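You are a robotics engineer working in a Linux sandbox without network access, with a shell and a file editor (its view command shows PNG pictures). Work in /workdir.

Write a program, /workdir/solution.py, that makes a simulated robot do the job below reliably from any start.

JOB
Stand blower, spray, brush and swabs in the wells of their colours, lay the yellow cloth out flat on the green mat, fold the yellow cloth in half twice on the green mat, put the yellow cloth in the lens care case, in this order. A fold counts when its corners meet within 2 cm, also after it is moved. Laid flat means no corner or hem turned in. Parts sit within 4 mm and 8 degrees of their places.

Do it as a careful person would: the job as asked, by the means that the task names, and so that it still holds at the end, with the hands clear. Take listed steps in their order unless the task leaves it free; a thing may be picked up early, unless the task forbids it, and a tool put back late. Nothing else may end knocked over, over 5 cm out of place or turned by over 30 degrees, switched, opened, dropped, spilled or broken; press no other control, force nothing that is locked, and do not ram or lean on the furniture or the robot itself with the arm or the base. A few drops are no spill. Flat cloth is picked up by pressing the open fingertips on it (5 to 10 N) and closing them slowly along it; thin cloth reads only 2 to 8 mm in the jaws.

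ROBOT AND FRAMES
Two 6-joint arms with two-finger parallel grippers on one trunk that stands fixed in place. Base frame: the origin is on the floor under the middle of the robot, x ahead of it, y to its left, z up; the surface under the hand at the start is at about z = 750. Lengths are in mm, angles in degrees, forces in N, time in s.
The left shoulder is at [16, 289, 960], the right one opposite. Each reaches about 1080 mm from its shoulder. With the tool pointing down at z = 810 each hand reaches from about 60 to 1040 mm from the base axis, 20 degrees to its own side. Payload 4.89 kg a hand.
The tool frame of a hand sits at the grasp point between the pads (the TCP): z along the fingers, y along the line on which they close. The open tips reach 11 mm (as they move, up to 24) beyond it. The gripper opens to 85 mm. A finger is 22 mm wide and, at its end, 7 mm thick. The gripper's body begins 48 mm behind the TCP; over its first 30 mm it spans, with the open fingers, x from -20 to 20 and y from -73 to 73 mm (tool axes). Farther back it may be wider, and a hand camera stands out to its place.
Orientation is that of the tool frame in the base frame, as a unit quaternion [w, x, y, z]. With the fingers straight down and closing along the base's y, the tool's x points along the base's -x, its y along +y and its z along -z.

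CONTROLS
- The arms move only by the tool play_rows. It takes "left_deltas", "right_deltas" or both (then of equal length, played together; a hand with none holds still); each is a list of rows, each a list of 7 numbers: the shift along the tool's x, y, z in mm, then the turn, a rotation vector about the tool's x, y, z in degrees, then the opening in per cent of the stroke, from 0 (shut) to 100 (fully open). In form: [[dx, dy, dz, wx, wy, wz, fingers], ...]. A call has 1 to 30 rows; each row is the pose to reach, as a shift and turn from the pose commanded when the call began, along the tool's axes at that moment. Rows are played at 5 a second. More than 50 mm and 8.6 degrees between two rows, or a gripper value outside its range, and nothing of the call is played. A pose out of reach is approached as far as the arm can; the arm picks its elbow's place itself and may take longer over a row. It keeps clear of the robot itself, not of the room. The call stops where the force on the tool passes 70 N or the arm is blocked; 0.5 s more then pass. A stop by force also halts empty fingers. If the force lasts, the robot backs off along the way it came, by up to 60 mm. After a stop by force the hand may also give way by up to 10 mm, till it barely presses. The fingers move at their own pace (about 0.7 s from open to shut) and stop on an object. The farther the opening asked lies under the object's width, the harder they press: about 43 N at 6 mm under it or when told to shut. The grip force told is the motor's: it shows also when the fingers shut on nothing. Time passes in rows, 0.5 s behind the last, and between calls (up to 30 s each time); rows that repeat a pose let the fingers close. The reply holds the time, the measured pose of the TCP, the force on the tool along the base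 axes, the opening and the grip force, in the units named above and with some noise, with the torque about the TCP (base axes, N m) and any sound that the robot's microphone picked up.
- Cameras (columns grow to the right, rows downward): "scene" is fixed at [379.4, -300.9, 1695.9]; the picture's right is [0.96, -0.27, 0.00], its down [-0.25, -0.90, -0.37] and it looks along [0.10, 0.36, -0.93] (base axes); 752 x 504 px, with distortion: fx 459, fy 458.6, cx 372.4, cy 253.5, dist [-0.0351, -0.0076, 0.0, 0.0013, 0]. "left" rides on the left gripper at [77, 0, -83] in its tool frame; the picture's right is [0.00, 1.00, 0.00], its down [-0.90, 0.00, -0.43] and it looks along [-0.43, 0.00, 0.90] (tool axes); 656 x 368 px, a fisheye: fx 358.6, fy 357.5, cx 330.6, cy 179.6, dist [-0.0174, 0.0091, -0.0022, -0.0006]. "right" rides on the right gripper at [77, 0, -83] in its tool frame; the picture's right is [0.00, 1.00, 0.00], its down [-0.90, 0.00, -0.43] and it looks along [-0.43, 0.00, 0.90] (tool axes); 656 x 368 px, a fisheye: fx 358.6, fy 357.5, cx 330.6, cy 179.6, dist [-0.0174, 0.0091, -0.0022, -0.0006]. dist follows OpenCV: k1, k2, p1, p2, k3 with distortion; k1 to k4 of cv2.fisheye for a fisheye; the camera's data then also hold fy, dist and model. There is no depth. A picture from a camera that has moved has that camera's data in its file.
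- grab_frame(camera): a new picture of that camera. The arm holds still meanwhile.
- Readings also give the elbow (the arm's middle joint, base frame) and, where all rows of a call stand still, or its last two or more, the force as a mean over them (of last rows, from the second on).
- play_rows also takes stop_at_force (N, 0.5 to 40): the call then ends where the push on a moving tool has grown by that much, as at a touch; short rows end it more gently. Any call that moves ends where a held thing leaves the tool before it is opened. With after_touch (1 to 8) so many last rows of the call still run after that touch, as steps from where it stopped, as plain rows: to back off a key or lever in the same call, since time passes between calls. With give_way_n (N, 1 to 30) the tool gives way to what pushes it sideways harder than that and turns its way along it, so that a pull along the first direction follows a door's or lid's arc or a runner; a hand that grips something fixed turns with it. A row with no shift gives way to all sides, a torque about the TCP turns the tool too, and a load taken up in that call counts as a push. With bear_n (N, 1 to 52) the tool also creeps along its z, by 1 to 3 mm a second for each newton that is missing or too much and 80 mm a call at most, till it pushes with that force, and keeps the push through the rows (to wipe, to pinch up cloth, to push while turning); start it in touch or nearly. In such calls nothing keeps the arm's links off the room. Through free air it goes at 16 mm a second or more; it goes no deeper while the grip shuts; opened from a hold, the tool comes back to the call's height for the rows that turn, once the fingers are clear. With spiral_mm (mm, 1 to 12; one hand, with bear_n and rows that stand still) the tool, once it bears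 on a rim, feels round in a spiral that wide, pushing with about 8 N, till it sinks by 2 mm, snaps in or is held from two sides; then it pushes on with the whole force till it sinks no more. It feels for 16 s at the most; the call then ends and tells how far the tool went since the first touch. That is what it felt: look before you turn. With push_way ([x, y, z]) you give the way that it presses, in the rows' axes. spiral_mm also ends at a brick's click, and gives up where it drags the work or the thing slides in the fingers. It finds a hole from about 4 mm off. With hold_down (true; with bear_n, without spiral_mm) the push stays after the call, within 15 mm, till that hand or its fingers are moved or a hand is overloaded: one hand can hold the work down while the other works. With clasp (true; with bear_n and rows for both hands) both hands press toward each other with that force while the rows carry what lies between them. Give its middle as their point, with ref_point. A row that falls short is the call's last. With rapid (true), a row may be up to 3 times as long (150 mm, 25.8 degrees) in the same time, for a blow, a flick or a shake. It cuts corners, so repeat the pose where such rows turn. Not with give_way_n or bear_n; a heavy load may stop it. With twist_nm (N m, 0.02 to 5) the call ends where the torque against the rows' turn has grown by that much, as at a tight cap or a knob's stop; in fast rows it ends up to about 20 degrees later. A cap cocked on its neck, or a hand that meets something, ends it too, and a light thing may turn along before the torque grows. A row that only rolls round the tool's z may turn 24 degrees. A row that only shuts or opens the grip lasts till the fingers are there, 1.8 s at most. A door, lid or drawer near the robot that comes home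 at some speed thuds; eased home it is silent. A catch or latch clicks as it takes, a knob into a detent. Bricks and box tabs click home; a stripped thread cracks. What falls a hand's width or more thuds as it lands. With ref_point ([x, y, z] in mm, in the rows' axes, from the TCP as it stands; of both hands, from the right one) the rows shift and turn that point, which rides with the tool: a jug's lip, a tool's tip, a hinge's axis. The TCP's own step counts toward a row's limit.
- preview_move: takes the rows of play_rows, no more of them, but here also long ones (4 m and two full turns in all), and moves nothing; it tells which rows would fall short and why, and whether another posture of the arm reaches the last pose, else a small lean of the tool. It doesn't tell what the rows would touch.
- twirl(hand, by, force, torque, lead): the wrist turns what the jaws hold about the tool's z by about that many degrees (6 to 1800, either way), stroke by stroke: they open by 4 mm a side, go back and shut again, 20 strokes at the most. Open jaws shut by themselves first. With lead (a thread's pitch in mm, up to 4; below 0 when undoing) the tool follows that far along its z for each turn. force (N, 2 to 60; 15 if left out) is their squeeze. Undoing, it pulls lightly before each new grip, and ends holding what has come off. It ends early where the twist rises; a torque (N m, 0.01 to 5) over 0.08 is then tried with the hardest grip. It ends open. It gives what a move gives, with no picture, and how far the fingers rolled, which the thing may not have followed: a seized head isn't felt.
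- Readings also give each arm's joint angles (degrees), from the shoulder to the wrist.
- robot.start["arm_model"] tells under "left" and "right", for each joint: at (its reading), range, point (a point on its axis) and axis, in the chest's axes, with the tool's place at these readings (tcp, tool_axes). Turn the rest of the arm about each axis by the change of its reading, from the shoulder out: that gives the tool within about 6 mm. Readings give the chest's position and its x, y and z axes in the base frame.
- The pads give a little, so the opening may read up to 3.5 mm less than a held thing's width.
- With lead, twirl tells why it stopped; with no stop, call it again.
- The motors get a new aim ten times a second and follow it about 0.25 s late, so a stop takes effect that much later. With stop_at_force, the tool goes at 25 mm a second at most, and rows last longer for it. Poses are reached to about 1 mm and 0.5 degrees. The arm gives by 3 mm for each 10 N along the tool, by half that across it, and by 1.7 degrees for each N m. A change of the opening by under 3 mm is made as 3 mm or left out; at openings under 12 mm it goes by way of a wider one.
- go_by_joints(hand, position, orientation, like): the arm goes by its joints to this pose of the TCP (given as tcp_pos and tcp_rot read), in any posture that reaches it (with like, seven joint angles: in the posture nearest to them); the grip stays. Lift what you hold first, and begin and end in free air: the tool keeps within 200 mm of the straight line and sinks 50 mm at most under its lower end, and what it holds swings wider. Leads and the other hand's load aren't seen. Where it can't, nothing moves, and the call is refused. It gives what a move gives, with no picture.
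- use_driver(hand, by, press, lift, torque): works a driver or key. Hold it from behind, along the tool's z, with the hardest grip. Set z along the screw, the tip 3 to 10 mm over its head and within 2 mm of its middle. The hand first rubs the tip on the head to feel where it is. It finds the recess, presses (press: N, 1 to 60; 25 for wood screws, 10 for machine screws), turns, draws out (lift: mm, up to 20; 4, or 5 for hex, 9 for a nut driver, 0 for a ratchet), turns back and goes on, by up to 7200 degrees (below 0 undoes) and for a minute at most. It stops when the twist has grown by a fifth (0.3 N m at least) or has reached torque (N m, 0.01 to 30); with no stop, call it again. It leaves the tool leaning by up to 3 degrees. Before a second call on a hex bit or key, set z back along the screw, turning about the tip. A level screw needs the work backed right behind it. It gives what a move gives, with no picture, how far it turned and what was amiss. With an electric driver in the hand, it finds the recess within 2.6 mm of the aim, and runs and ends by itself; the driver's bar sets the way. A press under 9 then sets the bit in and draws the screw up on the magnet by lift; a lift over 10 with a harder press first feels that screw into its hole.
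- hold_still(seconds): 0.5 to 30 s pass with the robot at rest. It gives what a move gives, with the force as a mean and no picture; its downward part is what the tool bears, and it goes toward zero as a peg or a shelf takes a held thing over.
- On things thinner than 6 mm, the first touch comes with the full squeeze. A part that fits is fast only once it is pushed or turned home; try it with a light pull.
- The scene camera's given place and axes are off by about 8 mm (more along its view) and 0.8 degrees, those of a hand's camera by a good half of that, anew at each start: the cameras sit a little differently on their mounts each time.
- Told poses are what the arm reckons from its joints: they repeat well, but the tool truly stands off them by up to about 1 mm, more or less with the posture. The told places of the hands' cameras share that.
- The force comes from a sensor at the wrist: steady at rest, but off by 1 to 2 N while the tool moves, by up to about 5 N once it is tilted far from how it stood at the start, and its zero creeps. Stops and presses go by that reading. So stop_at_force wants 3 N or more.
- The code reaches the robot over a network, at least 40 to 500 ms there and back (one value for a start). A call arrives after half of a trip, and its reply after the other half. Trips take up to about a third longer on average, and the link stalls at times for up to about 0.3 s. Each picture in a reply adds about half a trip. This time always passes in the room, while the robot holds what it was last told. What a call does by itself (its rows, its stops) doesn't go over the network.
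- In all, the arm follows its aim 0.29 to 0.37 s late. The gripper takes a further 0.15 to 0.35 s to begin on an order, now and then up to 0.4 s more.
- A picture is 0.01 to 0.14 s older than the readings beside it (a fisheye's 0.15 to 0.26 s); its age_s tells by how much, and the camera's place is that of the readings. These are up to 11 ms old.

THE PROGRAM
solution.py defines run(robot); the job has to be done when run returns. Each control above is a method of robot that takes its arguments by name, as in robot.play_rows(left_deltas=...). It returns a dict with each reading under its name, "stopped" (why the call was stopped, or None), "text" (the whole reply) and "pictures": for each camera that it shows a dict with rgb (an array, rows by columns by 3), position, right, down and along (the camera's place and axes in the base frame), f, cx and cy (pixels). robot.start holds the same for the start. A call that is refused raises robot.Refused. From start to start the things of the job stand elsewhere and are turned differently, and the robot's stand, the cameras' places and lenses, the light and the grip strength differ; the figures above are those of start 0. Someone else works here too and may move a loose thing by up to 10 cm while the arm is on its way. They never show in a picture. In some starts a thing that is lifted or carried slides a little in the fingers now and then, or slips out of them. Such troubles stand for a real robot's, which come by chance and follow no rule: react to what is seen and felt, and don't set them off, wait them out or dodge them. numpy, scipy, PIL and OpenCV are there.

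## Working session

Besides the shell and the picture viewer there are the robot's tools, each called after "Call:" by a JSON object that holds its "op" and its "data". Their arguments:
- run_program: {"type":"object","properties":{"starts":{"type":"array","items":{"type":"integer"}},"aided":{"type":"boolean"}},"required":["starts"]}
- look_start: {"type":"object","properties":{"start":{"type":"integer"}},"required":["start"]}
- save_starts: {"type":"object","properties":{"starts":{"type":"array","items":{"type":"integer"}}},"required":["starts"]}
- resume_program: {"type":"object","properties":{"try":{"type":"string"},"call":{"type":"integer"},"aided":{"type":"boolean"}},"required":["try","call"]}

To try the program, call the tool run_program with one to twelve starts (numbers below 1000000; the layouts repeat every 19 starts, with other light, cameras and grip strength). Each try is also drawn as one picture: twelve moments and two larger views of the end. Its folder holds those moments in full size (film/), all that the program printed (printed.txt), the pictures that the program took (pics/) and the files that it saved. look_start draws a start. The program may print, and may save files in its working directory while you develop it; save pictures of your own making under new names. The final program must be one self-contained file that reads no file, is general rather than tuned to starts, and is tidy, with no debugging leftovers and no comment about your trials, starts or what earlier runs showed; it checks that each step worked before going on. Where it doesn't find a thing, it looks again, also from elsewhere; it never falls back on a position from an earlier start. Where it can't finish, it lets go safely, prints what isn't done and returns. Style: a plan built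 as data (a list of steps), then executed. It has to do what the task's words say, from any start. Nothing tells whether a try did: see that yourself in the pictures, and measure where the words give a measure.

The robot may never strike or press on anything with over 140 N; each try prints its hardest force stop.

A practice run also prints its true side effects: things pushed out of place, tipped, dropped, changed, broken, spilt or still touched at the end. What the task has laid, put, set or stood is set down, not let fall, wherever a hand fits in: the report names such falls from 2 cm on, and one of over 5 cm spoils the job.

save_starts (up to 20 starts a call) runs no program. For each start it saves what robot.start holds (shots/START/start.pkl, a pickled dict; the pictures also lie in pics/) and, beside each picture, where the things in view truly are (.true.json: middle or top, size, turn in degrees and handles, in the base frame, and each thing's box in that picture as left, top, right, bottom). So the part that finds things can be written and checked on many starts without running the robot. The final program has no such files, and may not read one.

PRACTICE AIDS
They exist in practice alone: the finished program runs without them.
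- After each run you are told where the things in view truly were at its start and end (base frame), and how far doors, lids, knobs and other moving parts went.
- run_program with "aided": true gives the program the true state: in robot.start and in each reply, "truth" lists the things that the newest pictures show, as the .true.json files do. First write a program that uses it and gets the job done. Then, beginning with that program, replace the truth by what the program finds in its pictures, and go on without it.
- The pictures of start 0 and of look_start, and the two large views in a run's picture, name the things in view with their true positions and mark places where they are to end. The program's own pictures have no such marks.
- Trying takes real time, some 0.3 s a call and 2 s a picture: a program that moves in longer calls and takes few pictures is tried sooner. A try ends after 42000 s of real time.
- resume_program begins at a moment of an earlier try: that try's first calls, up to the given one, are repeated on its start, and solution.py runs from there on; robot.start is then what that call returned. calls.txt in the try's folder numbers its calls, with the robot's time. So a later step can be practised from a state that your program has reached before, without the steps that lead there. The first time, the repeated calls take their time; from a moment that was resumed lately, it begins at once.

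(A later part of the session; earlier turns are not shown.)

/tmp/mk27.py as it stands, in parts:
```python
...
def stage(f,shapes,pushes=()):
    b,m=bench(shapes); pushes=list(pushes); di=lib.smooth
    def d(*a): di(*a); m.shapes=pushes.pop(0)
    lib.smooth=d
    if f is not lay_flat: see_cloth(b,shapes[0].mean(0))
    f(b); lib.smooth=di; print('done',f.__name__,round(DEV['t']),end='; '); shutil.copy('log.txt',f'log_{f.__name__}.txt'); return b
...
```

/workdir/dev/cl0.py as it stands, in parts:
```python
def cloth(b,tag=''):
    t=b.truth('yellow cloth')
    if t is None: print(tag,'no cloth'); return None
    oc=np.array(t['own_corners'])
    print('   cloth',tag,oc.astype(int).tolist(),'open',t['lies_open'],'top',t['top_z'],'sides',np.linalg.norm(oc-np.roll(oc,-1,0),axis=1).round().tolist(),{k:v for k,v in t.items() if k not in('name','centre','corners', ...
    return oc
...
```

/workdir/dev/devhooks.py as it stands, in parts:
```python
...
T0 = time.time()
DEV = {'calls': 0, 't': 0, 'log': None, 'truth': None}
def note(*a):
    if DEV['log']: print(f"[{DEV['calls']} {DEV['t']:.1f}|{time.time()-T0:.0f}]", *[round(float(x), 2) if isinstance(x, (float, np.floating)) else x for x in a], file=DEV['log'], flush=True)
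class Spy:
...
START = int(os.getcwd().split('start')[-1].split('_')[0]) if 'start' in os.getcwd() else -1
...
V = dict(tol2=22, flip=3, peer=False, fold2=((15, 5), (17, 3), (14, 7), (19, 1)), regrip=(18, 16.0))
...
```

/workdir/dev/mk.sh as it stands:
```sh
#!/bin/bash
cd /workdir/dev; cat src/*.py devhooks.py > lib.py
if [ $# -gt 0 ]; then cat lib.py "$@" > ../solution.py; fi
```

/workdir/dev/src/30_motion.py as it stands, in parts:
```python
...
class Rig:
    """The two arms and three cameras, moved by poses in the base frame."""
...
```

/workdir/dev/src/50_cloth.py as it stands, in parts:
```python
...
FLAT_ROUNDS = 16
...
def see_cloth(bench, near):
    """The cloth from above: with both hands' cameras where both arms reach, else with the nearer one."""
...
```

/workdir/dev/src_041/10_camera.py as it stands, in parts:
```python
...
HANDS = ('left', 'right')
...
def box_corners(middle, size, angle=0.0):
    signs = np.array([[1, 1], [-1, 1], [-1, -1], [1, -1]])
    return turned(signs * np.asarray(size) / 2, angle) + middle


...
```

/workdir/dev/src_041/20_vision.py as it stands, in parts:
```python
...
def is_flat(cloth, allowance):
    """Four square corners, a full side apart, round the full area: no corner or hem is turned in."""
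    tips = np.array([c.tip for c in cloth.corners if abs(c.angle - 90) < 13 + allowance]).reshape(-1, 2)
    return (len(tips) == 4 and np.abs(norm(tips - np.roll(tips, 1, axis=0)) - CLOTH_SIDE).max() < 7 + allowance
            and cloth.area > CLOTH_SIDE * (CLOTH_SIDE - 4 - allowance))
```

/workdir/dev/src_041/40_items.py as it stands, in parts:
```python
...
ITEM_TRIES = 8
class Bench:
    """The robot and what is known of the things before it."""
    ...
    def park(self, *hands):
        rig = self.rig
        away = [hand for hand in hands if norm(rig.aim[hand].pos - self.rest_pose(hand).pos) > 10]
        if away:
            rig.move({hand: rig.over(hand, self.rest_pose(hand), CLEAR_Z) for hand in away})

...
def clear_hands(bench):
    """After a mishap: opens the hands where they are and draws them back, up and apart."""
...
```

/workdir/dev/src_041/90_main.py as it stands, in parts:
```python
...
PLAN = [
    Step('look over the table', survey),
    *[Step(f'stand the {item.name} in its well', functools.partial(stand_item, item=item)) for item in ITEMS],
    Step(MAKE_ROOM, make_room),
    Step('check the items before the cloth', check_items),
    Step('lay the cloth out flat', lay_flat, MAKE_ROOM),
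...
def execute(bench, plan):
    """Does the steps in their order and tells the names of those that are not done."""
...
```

```bash
cd /workdir/dev; cat src/40_items.py | sed -n 330,620p
```

```text
            continue
        bench.case = case
        height = WELL_TOP_Z + 9 + item.grip_height + max(slide - 2, 0)
        if lower_into(rig, hand, seated._replace(pos=at(on_case(case, item.well), height))):
            let_go(bench, hand, item)
            return True
        rig.go(hand, rig.changed(hand, 30), step=15)
        break
    set_down(bench, hand, item)
    return False


def stands_in_well(bench, hand, item):
    """Looks at a well from its side, and from another side if that shows something amiss."""
    rig = bench.rig
    for side in (-1, 1):
        well = on_case(bench.case, item.well)
        pose = camera_over(well + unit(bench.case.angle + 90) * side * 120, 1010,
                           rig.yaws(hand, well, bench.case.angle)[0], 50)
        view = bench.look(hand, bench.within_reach(hand, pose))
        case = locate_case(bench, hand, view)
        if stands_at(view, item, at(on_case(case, item.well), CASE_FLOOR_Z), case, 6.5):
            return True
    return False


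def stand_item(bench, item):
    rig = bench.rig
    for attempt in range(ITEM_TRIES):
        try:
            if item.name not in bench.loose and not set_upright(bench, item):
                continue
            above = Pose(at(bench.loose[item.name], CLEAR_Z), 0.0, OPEN)
            takers = [hand for hand in HANDS[::-1] if rig.reaches(hand, above, 20)]
            if not takers:
                raise Trouble(f'the {item.name} is out of reach')
            hand = next((h for h in takers if well_poses(bench, h, item)), takers[0])
            bench.park(other(hand))
            poses = well_poses(bench, hand, item)
            if (pick_item(bench, hand, item, poses[0].yaw if poses else rig.aim[hand].yaw)
                    and put_in_well(bench, hand, item, 0.06 * min(attempt, 4)) and stands_in_well(bench, hand, item)):
                bench.stood.append(item)
                return
        except (Slipped, Blocked) as mishap:
            note('MISHAP', mishap)
            bench.loose.pop(item.name, None)
            clear_hands(bench)
    raise Trouble(f'the {item.name} does not stand in its well')


def check_items(bench):
    """Stands again what no longer stands properly in its well."""
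    bench.park('right')
    row = on_case(bench.case, (0, -60))
    view = bench.look('left', bench.within_reach('left', camera_over(row, 1080, bench.rig.yaws('left', row, bench.case.angle)[0], 80)))
    case = locate_case(bench, 'left', view)
    for item in list(bench.stood):
        if not stands_at(view, item, at(on_case(case, item.well), CASE_FLOOR_Z), case, 6.5):
            bench.park('right')
            if not stands_in_well(bench, 'left', item):
                bench.stood.remove(item)
                stand_item(bench, item)


def clear_hands(bench):
    """After a mishap: opens the hands where they are and draws them back, up and apart."""
    rig, bench.busy = bench.rig, None
    for hand in HANDS:
        rig.sync(hand)
        for move in (lambda: rig.changed(hand, gap=min(rig.width(hand) + 30, OPEN)), lambda: backed(rig.aim[hand], 40),
                     lambda: rig.changed(hand, pos=rig.aim[hand].pos + [0, OUTWARD[hand] * 25, 60])):
            with contextlib.suppress(Slipped, Blocked):
                rig.go(hand, move(), step=20, hold=1)


# ---------------------------------------------------------------- fallen items

def sight_item(bench, item, near=None):
    """How an item lies or stands, from two close views of each patch of its colour in turn."""
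    if near is None:
        views = bench.overview()
        bench.case = find_case(views, bench.case.middle, 130) or bench.case
        places = paint_places(views, item, bench.case, bench.mat.middle)
    for place in [near] if near is not None else places[:5]:
        hand = nearest_hand(bench, place)
        if bench.rig.reaches(hand, Pose(at(place, CLEAR_Z), 0.0, OPEN)):
            bench.park(other(hand))
            sight = fit_item([bench.look_at(hand, place + [0, side], 1000) for side in (-75, 75)], item, place, bench.case)
            if sight:
                return sight
    return None if near is None else sight_item(bench, item)


def grip_on(bench, item, sight, yaw, lean):
    """The pose that has the fingertips round an item's body, leaning toward its foot and clear of the ground."""
    pose = Pose(None, yaw, item.width + 20, -unit(heading(sight.axis)) * lean)
    way = rotation(pose).apply([0, 0, 1])
    tips = sight.foot + sight.axis * (item.grip_height - 23) + way * 13 * norm(np.cross(way, sight.axis))
    lowest = (CASE_FLOOR_Z + 2 if in_case(bench, tips[:2]) else MAT_Z) + 2 + 11 * unit(lean)[1]
    return pose._replace(pos=tips - way * (max(lowest - tips[2], 0) / -way[2] + 23))


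def erecting(bench, hand, item, sight):
    """The grip on a lying item, the pose in which it then stands on the same spot, and the room for both; or None."""
    xy, way, tilt = (sight.foot + 30 * sight.axis)[:2], heading(sight.axis), tilt_of(sight.axis)
    for yaw in bench.rig.yaws(hand, xy, way, 360):
        grip = grip_on(bench, item, sight, yaw, min(tilt - 35, 55))
        stand = grip._replace(lean=grip.lean + unit(way) * tilt)
        foot = (rotation(stand) * rotation(grip).inv()).apply(sight.foot - grip.pos)
        stand = stand._replace(pos=at(xy, MAT_Z + 12) - foot, gap=item.width - 7)
        if all(bench.rig.reaches(hand, pose._replace(pos=at(pose.pos, z)), 25) for pose in (grip, stand) for z in (780, CLEAR_Z)):
            swept = xy + np.outer(np.linspace(-150, 120, 10), unit(way))
            beyond = box_distance(swept, bench.on_mat(-100, 0), MAT_SIZE + [200, 60], bench.mat.angle).max()
            return grip, stand, min(*(room_at(bench, item, p) - 75 for p in swept), -beyond)
    return None


def finger_rooms(bench, grip):
    """How far the ways of the left and the right finger of an upright hand are from the case's walls and wells."""
    rims = [np.linspace(a, b, 100) for a, b in CASE_WALLS] + [item.well + item.well_radius * CIRCLE for item in ITEMS]
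    reach = grip.gap / 2 + 10
    return [box_distance(on_case(bench.case, np.concatenate(rims)), grip.pos[:2] + unit(grip.yaw + side) * reach / 2,
                         (22, reach), grip.yaw).min() for side in (90, -90)]


def roll_aside(bench, hand, item, sight, way):
    """Rolls a lying item along a heading, in two strokes of the fingertips; tells the place."""
    rig, body = bench.rig, sight.foot + 35 * sight.axis
    top = standing(Pose(None, rig.yaws(hand, body, way)[0], 14.0), body[:2] + unit(way) * 2, body[2] + item.width / 2)
    for length in (18, 34):
        rig.go(hand, *rig.over(hand, backed(top, 12), rig.aim[hand].pos[2]))
        rig.go(hand, backed(top, -8), step=3, stop_at_force=3)
        rig.go(hand, rig.changed(hand, pos=rig.aim[hand].pos + at(unit(way) * length, 0)), step=4, hold=1, bear_n=3)
        rig.go(hand, rig.changed(hand, 40), step=20)
    return body[:2] + unit(way) * 25


def fetch(bench, item, sight):
    """Lays a lying item where there is room to stand it up, or rolls it to where it can be taken; tells the place."""
    rig, way = bench.rig, heading(sight.axis)
    options = []
    for hand, xy, goal in itertools.product(HANDS, mat_places(bench)[::3], range(-135, 136, 45)):
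        plan = erecting(bench, hand, item, Sight(at(xy - 30 * unit(goal), MAT_Z + item.width / 2), at(unit(goal), 0)))
        for yaw in rig.yaws(hand, sight.foot, way) if plan else []:
            grip = grip_on(bench, item, sight, yaw, 0)
            laid = Pose(at(xy, grip.pos[2] + 8), yaw + wrap(goal - way), item.width - 7)
            if all(rig.reaches(hand, pose._replace(pos=at(pose.pos, CLEAR_Z))) for pose in (grip, laid)):
                options.append((min(plan[2], 25) + min(hand_clearance(bench, grip.pos[:2], yaw, item), 10)
                                - 0.03 * abs(laid.yaw - yaw) - 0.02 * norm(laid.pos - grip.pos), hand, grip, laid))
    if not options:
        raise Trouble(f'the {item.name} lies out of reach')
    _, hand, grip, laid = max(options, key=lambda option: option[0])
    bench.park(other(hand))
    rig.go(hand, *rig.over(hand, backed(grip, 45), CLEAR_Z))
    left, right = finger_rooms(bench, grip)
    note('rooms', left, right)
    if min(left, right) < 1 or not seize(bench, hand, item, grip):
        return roll_aside(bench, hand, item, sight, grip.yaw + (90 if left > right else -90))
    way_there = np.linspace(grip.pos[:2], laid.pos[:2], 12)
    crowded = any(norm(way_there - place).min() < radius + 85 for place, radius, _ in obstacles(bench, item))
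    rig.go(hand, *rig.over(hand, laid, CLEAR_Z if crowded else grip.pos[2] + 42), step=25)
    rig.go(hand, rig.changed(hand, -45), step=3, stop_at_force=4)
    let_go(bench, hand, item)
    return laid.pos[:2]


def set_upright(bench, item):
    """Finds an item that is lost, has fallen or sits askew, and stands it on the mat; False if that fails."""
    rig, near = bench.rig, None
    for fetched in range(4):
        sight = sight_item(bench, item, near)
        if sight is None:
            return False
        xy, tilt = sight.foot[:2], tilt_of(sight.axis)
        note('SIGHT', sight, tilt)
        if tilt < 12 and not in_case(bench, xy):
            bench.loose[item.name] = xy
            return True
        if tilt < 50:
            hand = nearest_hand(bench, xy)
            bench.park(other(hand))
            grip = grip_on(bench, item, sight, grasp_yaw(bench, hand, item, xy, rig.yaws(hand, xy, bench.case.angle)[0]), tilt)
            rig.go(hand, *rig.over(hand, backed(grip, 65), CLEAR_Z))
            if not seize(bench, hand, item, grip):
                return False
            rig.go(hand, backed(rig.aim[hand], 30), backed(rig.aim[hand], 40)._replace(lean=(0.0, 0.0)), step=10)
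            set_down(bench, hand, item)
            return True
        plans = [(hand, *plan) for hand in HANDS if (plan := erecting(bench, hand, item, sight))]
        hand, grip, stand, room = max(plans, key=lambda plan: plan[3], default=(None, None, None, -np.inf))
        if room > -25 * min(fetched, 2) and not in_case(bench, xy):
            bench.park(other(hand))
            rig.go(hand, *rig.over(hand, backed(grip, 45), CLEAR_Z))
            if not seize(bench, hand, item, grip):
                return False
            rig.go(hand, rig.changed(hand, 22), stand._replace(pos=stand.pos + 8 * UP), stand, step=15)
            put_down(bench, hand, item)
            bench.loose[item.name] = (sight.foot + 30 * sight.axis)[:2]
            return True
        near = fetch(bench, item, sight)
    return False


# ---------------------------------------------------------------- making room on the mat

WORK_SIZE = MAT_SIZE + [40, -10]


def free_table(views, case, near):
    """A map of how far each place is from anything that lies on the table, the case apart."""
    plans = [Plan(view, near, 420, TABLE_Z, 3.0) for view in views]
    bare = np.any([(is_colour(p.rgb, 'wood') | is_colour(p.rgb, 'green')) & p.seen for p in plans], axis=0)
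    bare |= box_distance(plans[0].xy, case.middle, CASE_SIZE, case.angle) < 18
    return plans[0], ndimage.distance_transform_edt(~ndimage.binary_opening(~bare, np.ones((4, 4)))) * 3.0


def slide_case(bench, goal):
    """Takes the case by a wall of its tray and slides it to a place."""
    rig, hand = bench.rig, 'left'
    bench.park(other(hand))
    for attempt in range(5):
        case = locate_case(bench, hand)
        miss, turn = norm(goal.middle - case.middle), wrap(goal.angle - case.angle)
        if miss < 12 + 4 * attempt and abs(turn) < 6 + 3 * attempt:
            return
        grips = []
        for local, along in (((0, -136), 0), ((-98.5, -45), 90), ((98.5, -45), 90)):
            xy = on_case(case, local)
            for yaw in rig.yaws(hand, xy, case.angle + along):
                pose = Pose(at(xy, CASE_TOP_Z + 6), yaw, 24.0)
                end = Pose(at(on_case(goal, local), CASE_TOP_Z + 10), yaw + turn, 0.0)
                if all(rig.reaches(hand, p._replace(pos=at(p.pos, CLEAR_Z))) for p in (pose, end)):
                    crowding = max(24 - norm(bench.cloth.outline - xy).min(), 0) if bench.cloth else 0
                    grips.append((min(hand_clearance(bench, xy, yaw), 50) - 0.3 * xy[1] - 0.05 * abs(yaw) - 10 * crowding, pose, end))
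        if not grips or attempt == 4:
            break
        _, pose, end = max(grips, key=lambda grip: grip[0])
        with contextlib.suppress(Slipped, Blocked):
            rig.go(hand, *rig.over(hand, backed(pose, 26), CLEAR_Z))
            if not rig.go(hand, pose, step=5, stop_at_force=6):
                rig.go(hand, pose._replace(gap=0.0), hold=1)
                if rig.width(hand) > 0.4:
                    rig.go(hand, rig.changed(hand, 4), hold=2)
                    rig.go(hand, between(rig.aim[hand], end, 0.03), between(rig.aim[hand], end, 0.97), end, step=8)
                    rig.go(hand, rig.changed(hand, -4), step=2)
        rig.go(hand, rig.changed(hand, gap=24.0))
        rig.go(hand, rig.changed(hand, 40))
    raise Trouble('the case could not be slid')


def make_room(bench):
    """Slides the case off the part of the mat that the cloth needs."""
    bench.park('right')
    view = bench.look_at('left', bench.case.middle + [30, 60], 1150)
    case = locate_case(bench, 'left', view)
    rim = np.concatenate([on_case(case, np.linspace(a, b, 25)) for a, b in CASE_WALLS[:4]])

    wells = on_case(case, [item.well for item in ITEMS])

    def overlap(shift):
        """How far the case is in the way of the cloth, or its items in the way of a hand's camera."""
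        return max(0, *(-box_distance(points + shift, bench.mat.middle, WORK_SIZE + [0, 2 * more], bench.mat.angle).min()
                        for points, more in ((rim, 0), (wells, 78))))

    if overlap(np.zeros(2)) < 15:
        return
    views = [view, bench.look_at('left', case.middle + [60, 140], 1120, -70), bench.rig.view('scene')]
    plan, room = free_table(views, case, case.middle + [0, 60])
    front = turned(rim - bench.mat.middle, -bench.mat.angle)[:, 0].min() + MAT_SIZE[0] / 2
    over_table = rim[turned(rim - bench.mat.middle, -bench.mat.angle)[:, 0] > 50 - MAT_SIZE[0] / 2]

    def cost(shift):
        tight = max(15 - min(plan.read(room, over_table + shift * [1, share]).min() for share in (0.5, 1)), 0)
        return norm(shift) + 6 * overlap(shift) + 30 * tight + 30 * max(min(front, 0) - front - shift[0], 0)

    shift = min(grid((60, 10), (110, 5)) + [-20, 110], key=cost)
    note('shift', shift, cost(shift))
    bench.case_home = bench.case_home or case
    slide_case(bench, Spot(case.middle + shift, case.angle))


def case_back(bench):
    if bench.case_home is not None:
        slide_case(bench, bench.case_home)
        bench.case_home = None
```

```bash
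cd /workdir/dev; cat > e29.py <<'E'
def lenient(f):
    def g(b):
        try: f(b)
        except Exception as e:
            note('TROUBLE', e, traceback.format_exc()[-500:]); print('trouble', e)
            if f is lay_flat and not is_flat(see_cloth(b, b.cloth.middle), 14): raise
            if f is not lay_flat: clear_hands(b)
    return g
class Late(BaseException): pass
_play = Rig.play
def _timed(s, rows, options):
    if time.time() - T0 > 5300: raise Late
    return _play(s, rows, options)
Rig.play = _timed
def run(robot):
    global FLAT_ROUNDS, ITEM_TRIES
    first = (4, 5.5, 7)[START % 3]
    b = Bench(Spy(robot)); V.update(tol2=35, flip=3, peer=False, fold2=((15, first), (15, first - 2.5), (17, 5), (14, 1)), regrip=((18, 16.), (22, 26.))[START % 2])
    note('V', V); FLAT_ROUNDS = 10; ITEM_TRIES = 5
    plan = [s._replace(action=lenient(s.action)) if 1 <= k <= 7 else s for k, s in enumerate(PLAN)]
    try: print(len(execute(b, plan)), 'left'); b.park(*HANDS)
    except Late: note('LATE'); print('late')
    except BaseException: note(traceback.format_exc()); print('exception')
E
./mk.sh e29.py; sed -e 's/e27/e29/' -e 's/for roll,flip in.*/for roll,flip in ((25,3),):/' /tmp/mk27.py > /tmp/mk29.py; cat >> /tmp/mk29.py <<'E'
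lib.TWO_LAYERS=2.5
for f,sh in ((fold_again,[box_corners([545,6],[128,246],35)]),(pack,[box_corners([520,-4],[126,126],1)])):
    try: stage(f,sh)
    except Spoiled: print('spoiled as expected',f.__name__,DEV['t']); shutil.copy('log.txt',f'log2_{f.__name__}.txt')
E
time python3 /tmp/mk29.py; grep -E 'HEM|TAKEN|move' /tmp/mock_start191/log2_fold_again.txt | cut -c1-200 | sed -n 1,26p;  grep -E 'SCOOP|REGRIP|move' /tmp/mock_start191/log2_pack.txt | cut -c1-150 | sed -n 5,24p
```

```text
done lay_flat 88; done fold_once 36; done fold_again 63; done pack 46; [34.24210818742273, 65.24210818742273]
spoiled as expected fold_again 204.3000000000001
spoiled as expected pack 137.09999999999997
[140 3.5|4] move None {} ('left', array([ 487.,  136., 1117.]), array([-0.1, -0.4, -0.1]), 85.0) ('right', array([ 484.72, -123.59, 1117.49]), array([ 0.1, -0.6, -0.6]), 85.0)
[143 9.4|4] move None {} ('left', array([638.13,  71.33, 894.43]), array([-0.1, -0.4, -0.1]), 39.99999999999999) ('right', array([452.92, -57.94, 894.43]), array([ 0.1, -0.6, -0.6]), 39.99999999999999
[146 11.5|4] move None {} ('left', array([595.5 ,  41.57, 782.95]), array([-0.1, -0.4, -0.1]), 39.99999999999999)
[147 13.4|4] move None {'bear_n': 7} ('left', array([595.5 ,  41.57, 777.  ]), array([-0.1, -0.4, -0.1]), 39.99999999999999)
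[148 15.1|4] move None {'bear_n': 7} ('left', array([595.5 ,  41.57, 777.  ]), array([-0.1, -0.4, -0.1]), 2.0)
[149 16.4|4] move None {} ('left', array([595.5 ,  41.57, 791.  ]), array([-0.1, -0.4, -0.1]), 2.0)
[150 19.1|4] move None {} ('left', array([581.56,  31.84, 840.3 ]), array([-0.1, -0.4, -0.1]), 2.0) ('right', array([478.91, -39.8 , 826.46]), array([ 0.1, -0.6, -0.6]), 39.99999999999999)
[151 19.1|4] HEM [0.16 0.2  0.27 0.3  0.21 0.29]
[152 21.0|4] move None {} ('right', array([486.73, -34.35, 782.95]), array([ 0.1, -0.6, -0.6]), 39.99999999999999)
[153 22.9|4] move None {'bear_n': 7} ('right', array([486.73, -34.35, 777.  ]), array([ 0.1, -0.6, -0.6]), 39.99999999999999)
[154 24.6|4] move None {'bear_n': 7} ('right', array([486.73, -34.35, 777.  ]), array([ 0.1, -0.6, -0.6]), 2.0)
[155 25.9|4] move None {} ('right', array([486.73, -34.35, 791.  ]), array([ 0.1, -0.6, -0.6]), 2.0)
[156 25.9|4] TAKEN True 5 2.0
[157 27.8|4] move None {} ('left', array([595.5 ,  41.57, 791.  ]), array([-0.1, -0.4, -0.1]), 2.0)
[158 28.7|4] move None {} ('left', array([595.5 ,  41.57, 783.3 ]), array([-0.1, -0.4, -0.1]), 2.0) ('right', array([486.73, -34.35, 783.3 ]), array([ 0.1, -0.6, -0.6]), 2.0)
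[159 30.0|4] move None {} ('left', array([595.5 ,  41.57, 783.3 ]), array([-0.1, -0.4, -0.1]), 39.99999999999999) ('right', array([486.73, -34.35, 783.3 ]), array([ 0.1, -0.6, -0.6]), 39.9999999999999
[160 31.3|4] move None {} ('left', array([619.76,  58.51, 846.74]), array([-0.1, -0.4, -0.1]), 39.99999999999999) ('right', array([462.47, -51.28, 846.74]), array([ 0.1, -0.6, -0.6]), 39.9999999999999
[161 37.4|4] move None {} ('left', array([ 487.72,  136.37, 1118.9 ]), array([-0.1, -0.4, -0.1]), 85.0) ('right', array([ 486.27, -124.65, 1118.9 ]), array([ 0.1, -0.6, -0.6]), 85.0)
[164 43.3|4] move None {} ('left', array([488.24,  87.11, 778.88]), array([-0.1, -0.4, -0.1]), 64.0) ('right', array([602.27, -74.98, 778.88]), array([ 0.1, -0.6, -0.6]), 64.0)
[165 45.2|4] move None {'bear_n': 7} ('left', array([488.24,  87.11, 777.  ]), array([-0.1, -0.4, -0.1]), 64.0) ('right', array([602.27, -74.98, 777.  ]), array([ 0.1, -0.6, -0.6]), 64.0)
[166 46.9|4] move None {'bear_n': 7} ('left', array([482.87,  94.73, 777.  ]), array([-0.1, -0.4, -0.1]), 64.0) ('right', array([607.63, -82.61, 777.  ]), array([ 0.1, -0.6, -0.6]), 64.0)
[167 48.2|4] move None {} ('left', array([482.87,  94.73, 822.  ]), array([-0.1, -0.4, -0.1]), 64.0) ('right', array([607.63, -82.61, 822.  ]), array([ 0.1, -0.6, -0.6]), 64.0)
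[168 53.7|4] move None {} ('left', array([ 486.84,  136.65, 1118.97]), array([-0.1, -0.4, -0.1]), 85.0) ('right', array([ 487.67, -124.52, 1118.97]), array([ 0.1, -0.6, -0.6]), 85.0)
[171 59.6|5] move None {} ('left', array([636.42,  69.99, 894.43]), array([-0.1, -0.4, -0.1]), 39.99999999999999) ('right', array([453.06, -58.51, 894.43]), array([ 0.1, -0.6, -0.6]), 39.9999999999999
[174 61.7|5] move None {} ('left', array([593.85,  40.16, 782.95]), array([-0.1, -0.4, -0.1]), 39.99999999999999)
[175 63.6|5] move None {'bear_n': 7} ('left', array([593.85,  40.16, 777.  ]), array([-0.1, -0.4, -0.1]), 39.99999999999999)
[262 14.7|7] move None {'bear_n': 6} ('left', array([580.68,  -3.23, 777.  ]), array([-0.1, -0.4, -0.1]), 32.0)
[263 16.2|7] move None {'bear_n': 6} ('left', array([575.12,  -3.32, 777.  ]), array([-0.1, -0.4, -0.1]), 19.999999999999996)
[264 18.3|7] move None {'bear_n': 6} ('left', array([552.12,  -3.67, 777.  ]), array([-0.1, -0.4, -0.1]), 13.999999999999998)
[265 20.4|7] move None {'bear_n': 6} ('left', array([565.94,  -3.46, 777.  ]), array([-0.1, -0.4, -0.1]), 11.9)
[266 21.5|7] move None {'bear_n': 6} ('left', array([562.52,  -3.51, 777.  ]), array([-0.1, -0.4, -0.1]), 2.0)
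[267 22.8|7] move None {} ('left', array([557.53,  -3.59, 789.  ]), array([-0.1, -0.4, -0.1]), 2.0)
[267 22.8|7] SCOOP 2.0 [554.03  -3.64 755.77]
[269 24.3|7] move None {} ('left', array([546.53,  -3.76, 795.  ]), array([-0.1, -0.4, -0.1]), 2.0)
[271 25.6|7] move None {} ('left', array([547.53,  -3.75, 795.  ]), array([-0.1, -0.4, -0.1]), 16.0)
[272 26.9|7] move None {} ('left', array([547.53,  -3.75, 779.  ]), array([-0.1, -0.4, -0.1]), 16.0)
[274 28.0|7] move None {'bear_n': 4} ('left', array([539.53,  -3.87, 777.  ]), array([-0.1, -0.4, -0.1]), 2.0)
[275 29.3|7] move None {} ('left', array([539.53,  -3.87, 789.  ]), array([-0.1, -0.4, -0.1]), 2.0)
[275 29.3|7] REGRIP 2.0
[277 30.2|7] move None {} ('left', array([539.53,  -3.87, 783.2 ]), array([-0.1, -0.4, -0.1]), 2.0)
[278 31.5|7] move None {} ('left', array([539.53,  -3.87, 783.2 ]), array([-0.1, -0.4, -0.1]), 30.0)
[279 32.8|7] move None {} ('left', array([539.53,  -3.87, 853.2 ]), array([-0.1, -0.4, -0.1]), 30.0)
[280 36.9|7] move None {} ('left', array([ 461.93,  125.83, 1118.2 ]), array([-0.1, -0.4, -0.1]), 85.0) ('right', array([ 461.93, -134.17, 1117.  ]), 
[283 40.0|7] move None {} ('right', array([ 340., -520., 1030.]), array([ 0.1, -0.6, -0.6]), 85.0)
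[284 43.9|7] move None {} ('left', array([582.48,  22.12, 904.87]), array([-0.1, -0.4, -0.1]), 32.0)
[286 46.2|7] move None {} ('left', array([578.59,  -2.96, 783.4 ]), array([-0.1, -0.4, -0.1]), 32.0)
real	0m9.752s
user	0m15.342s
sys	0m1.013s
```

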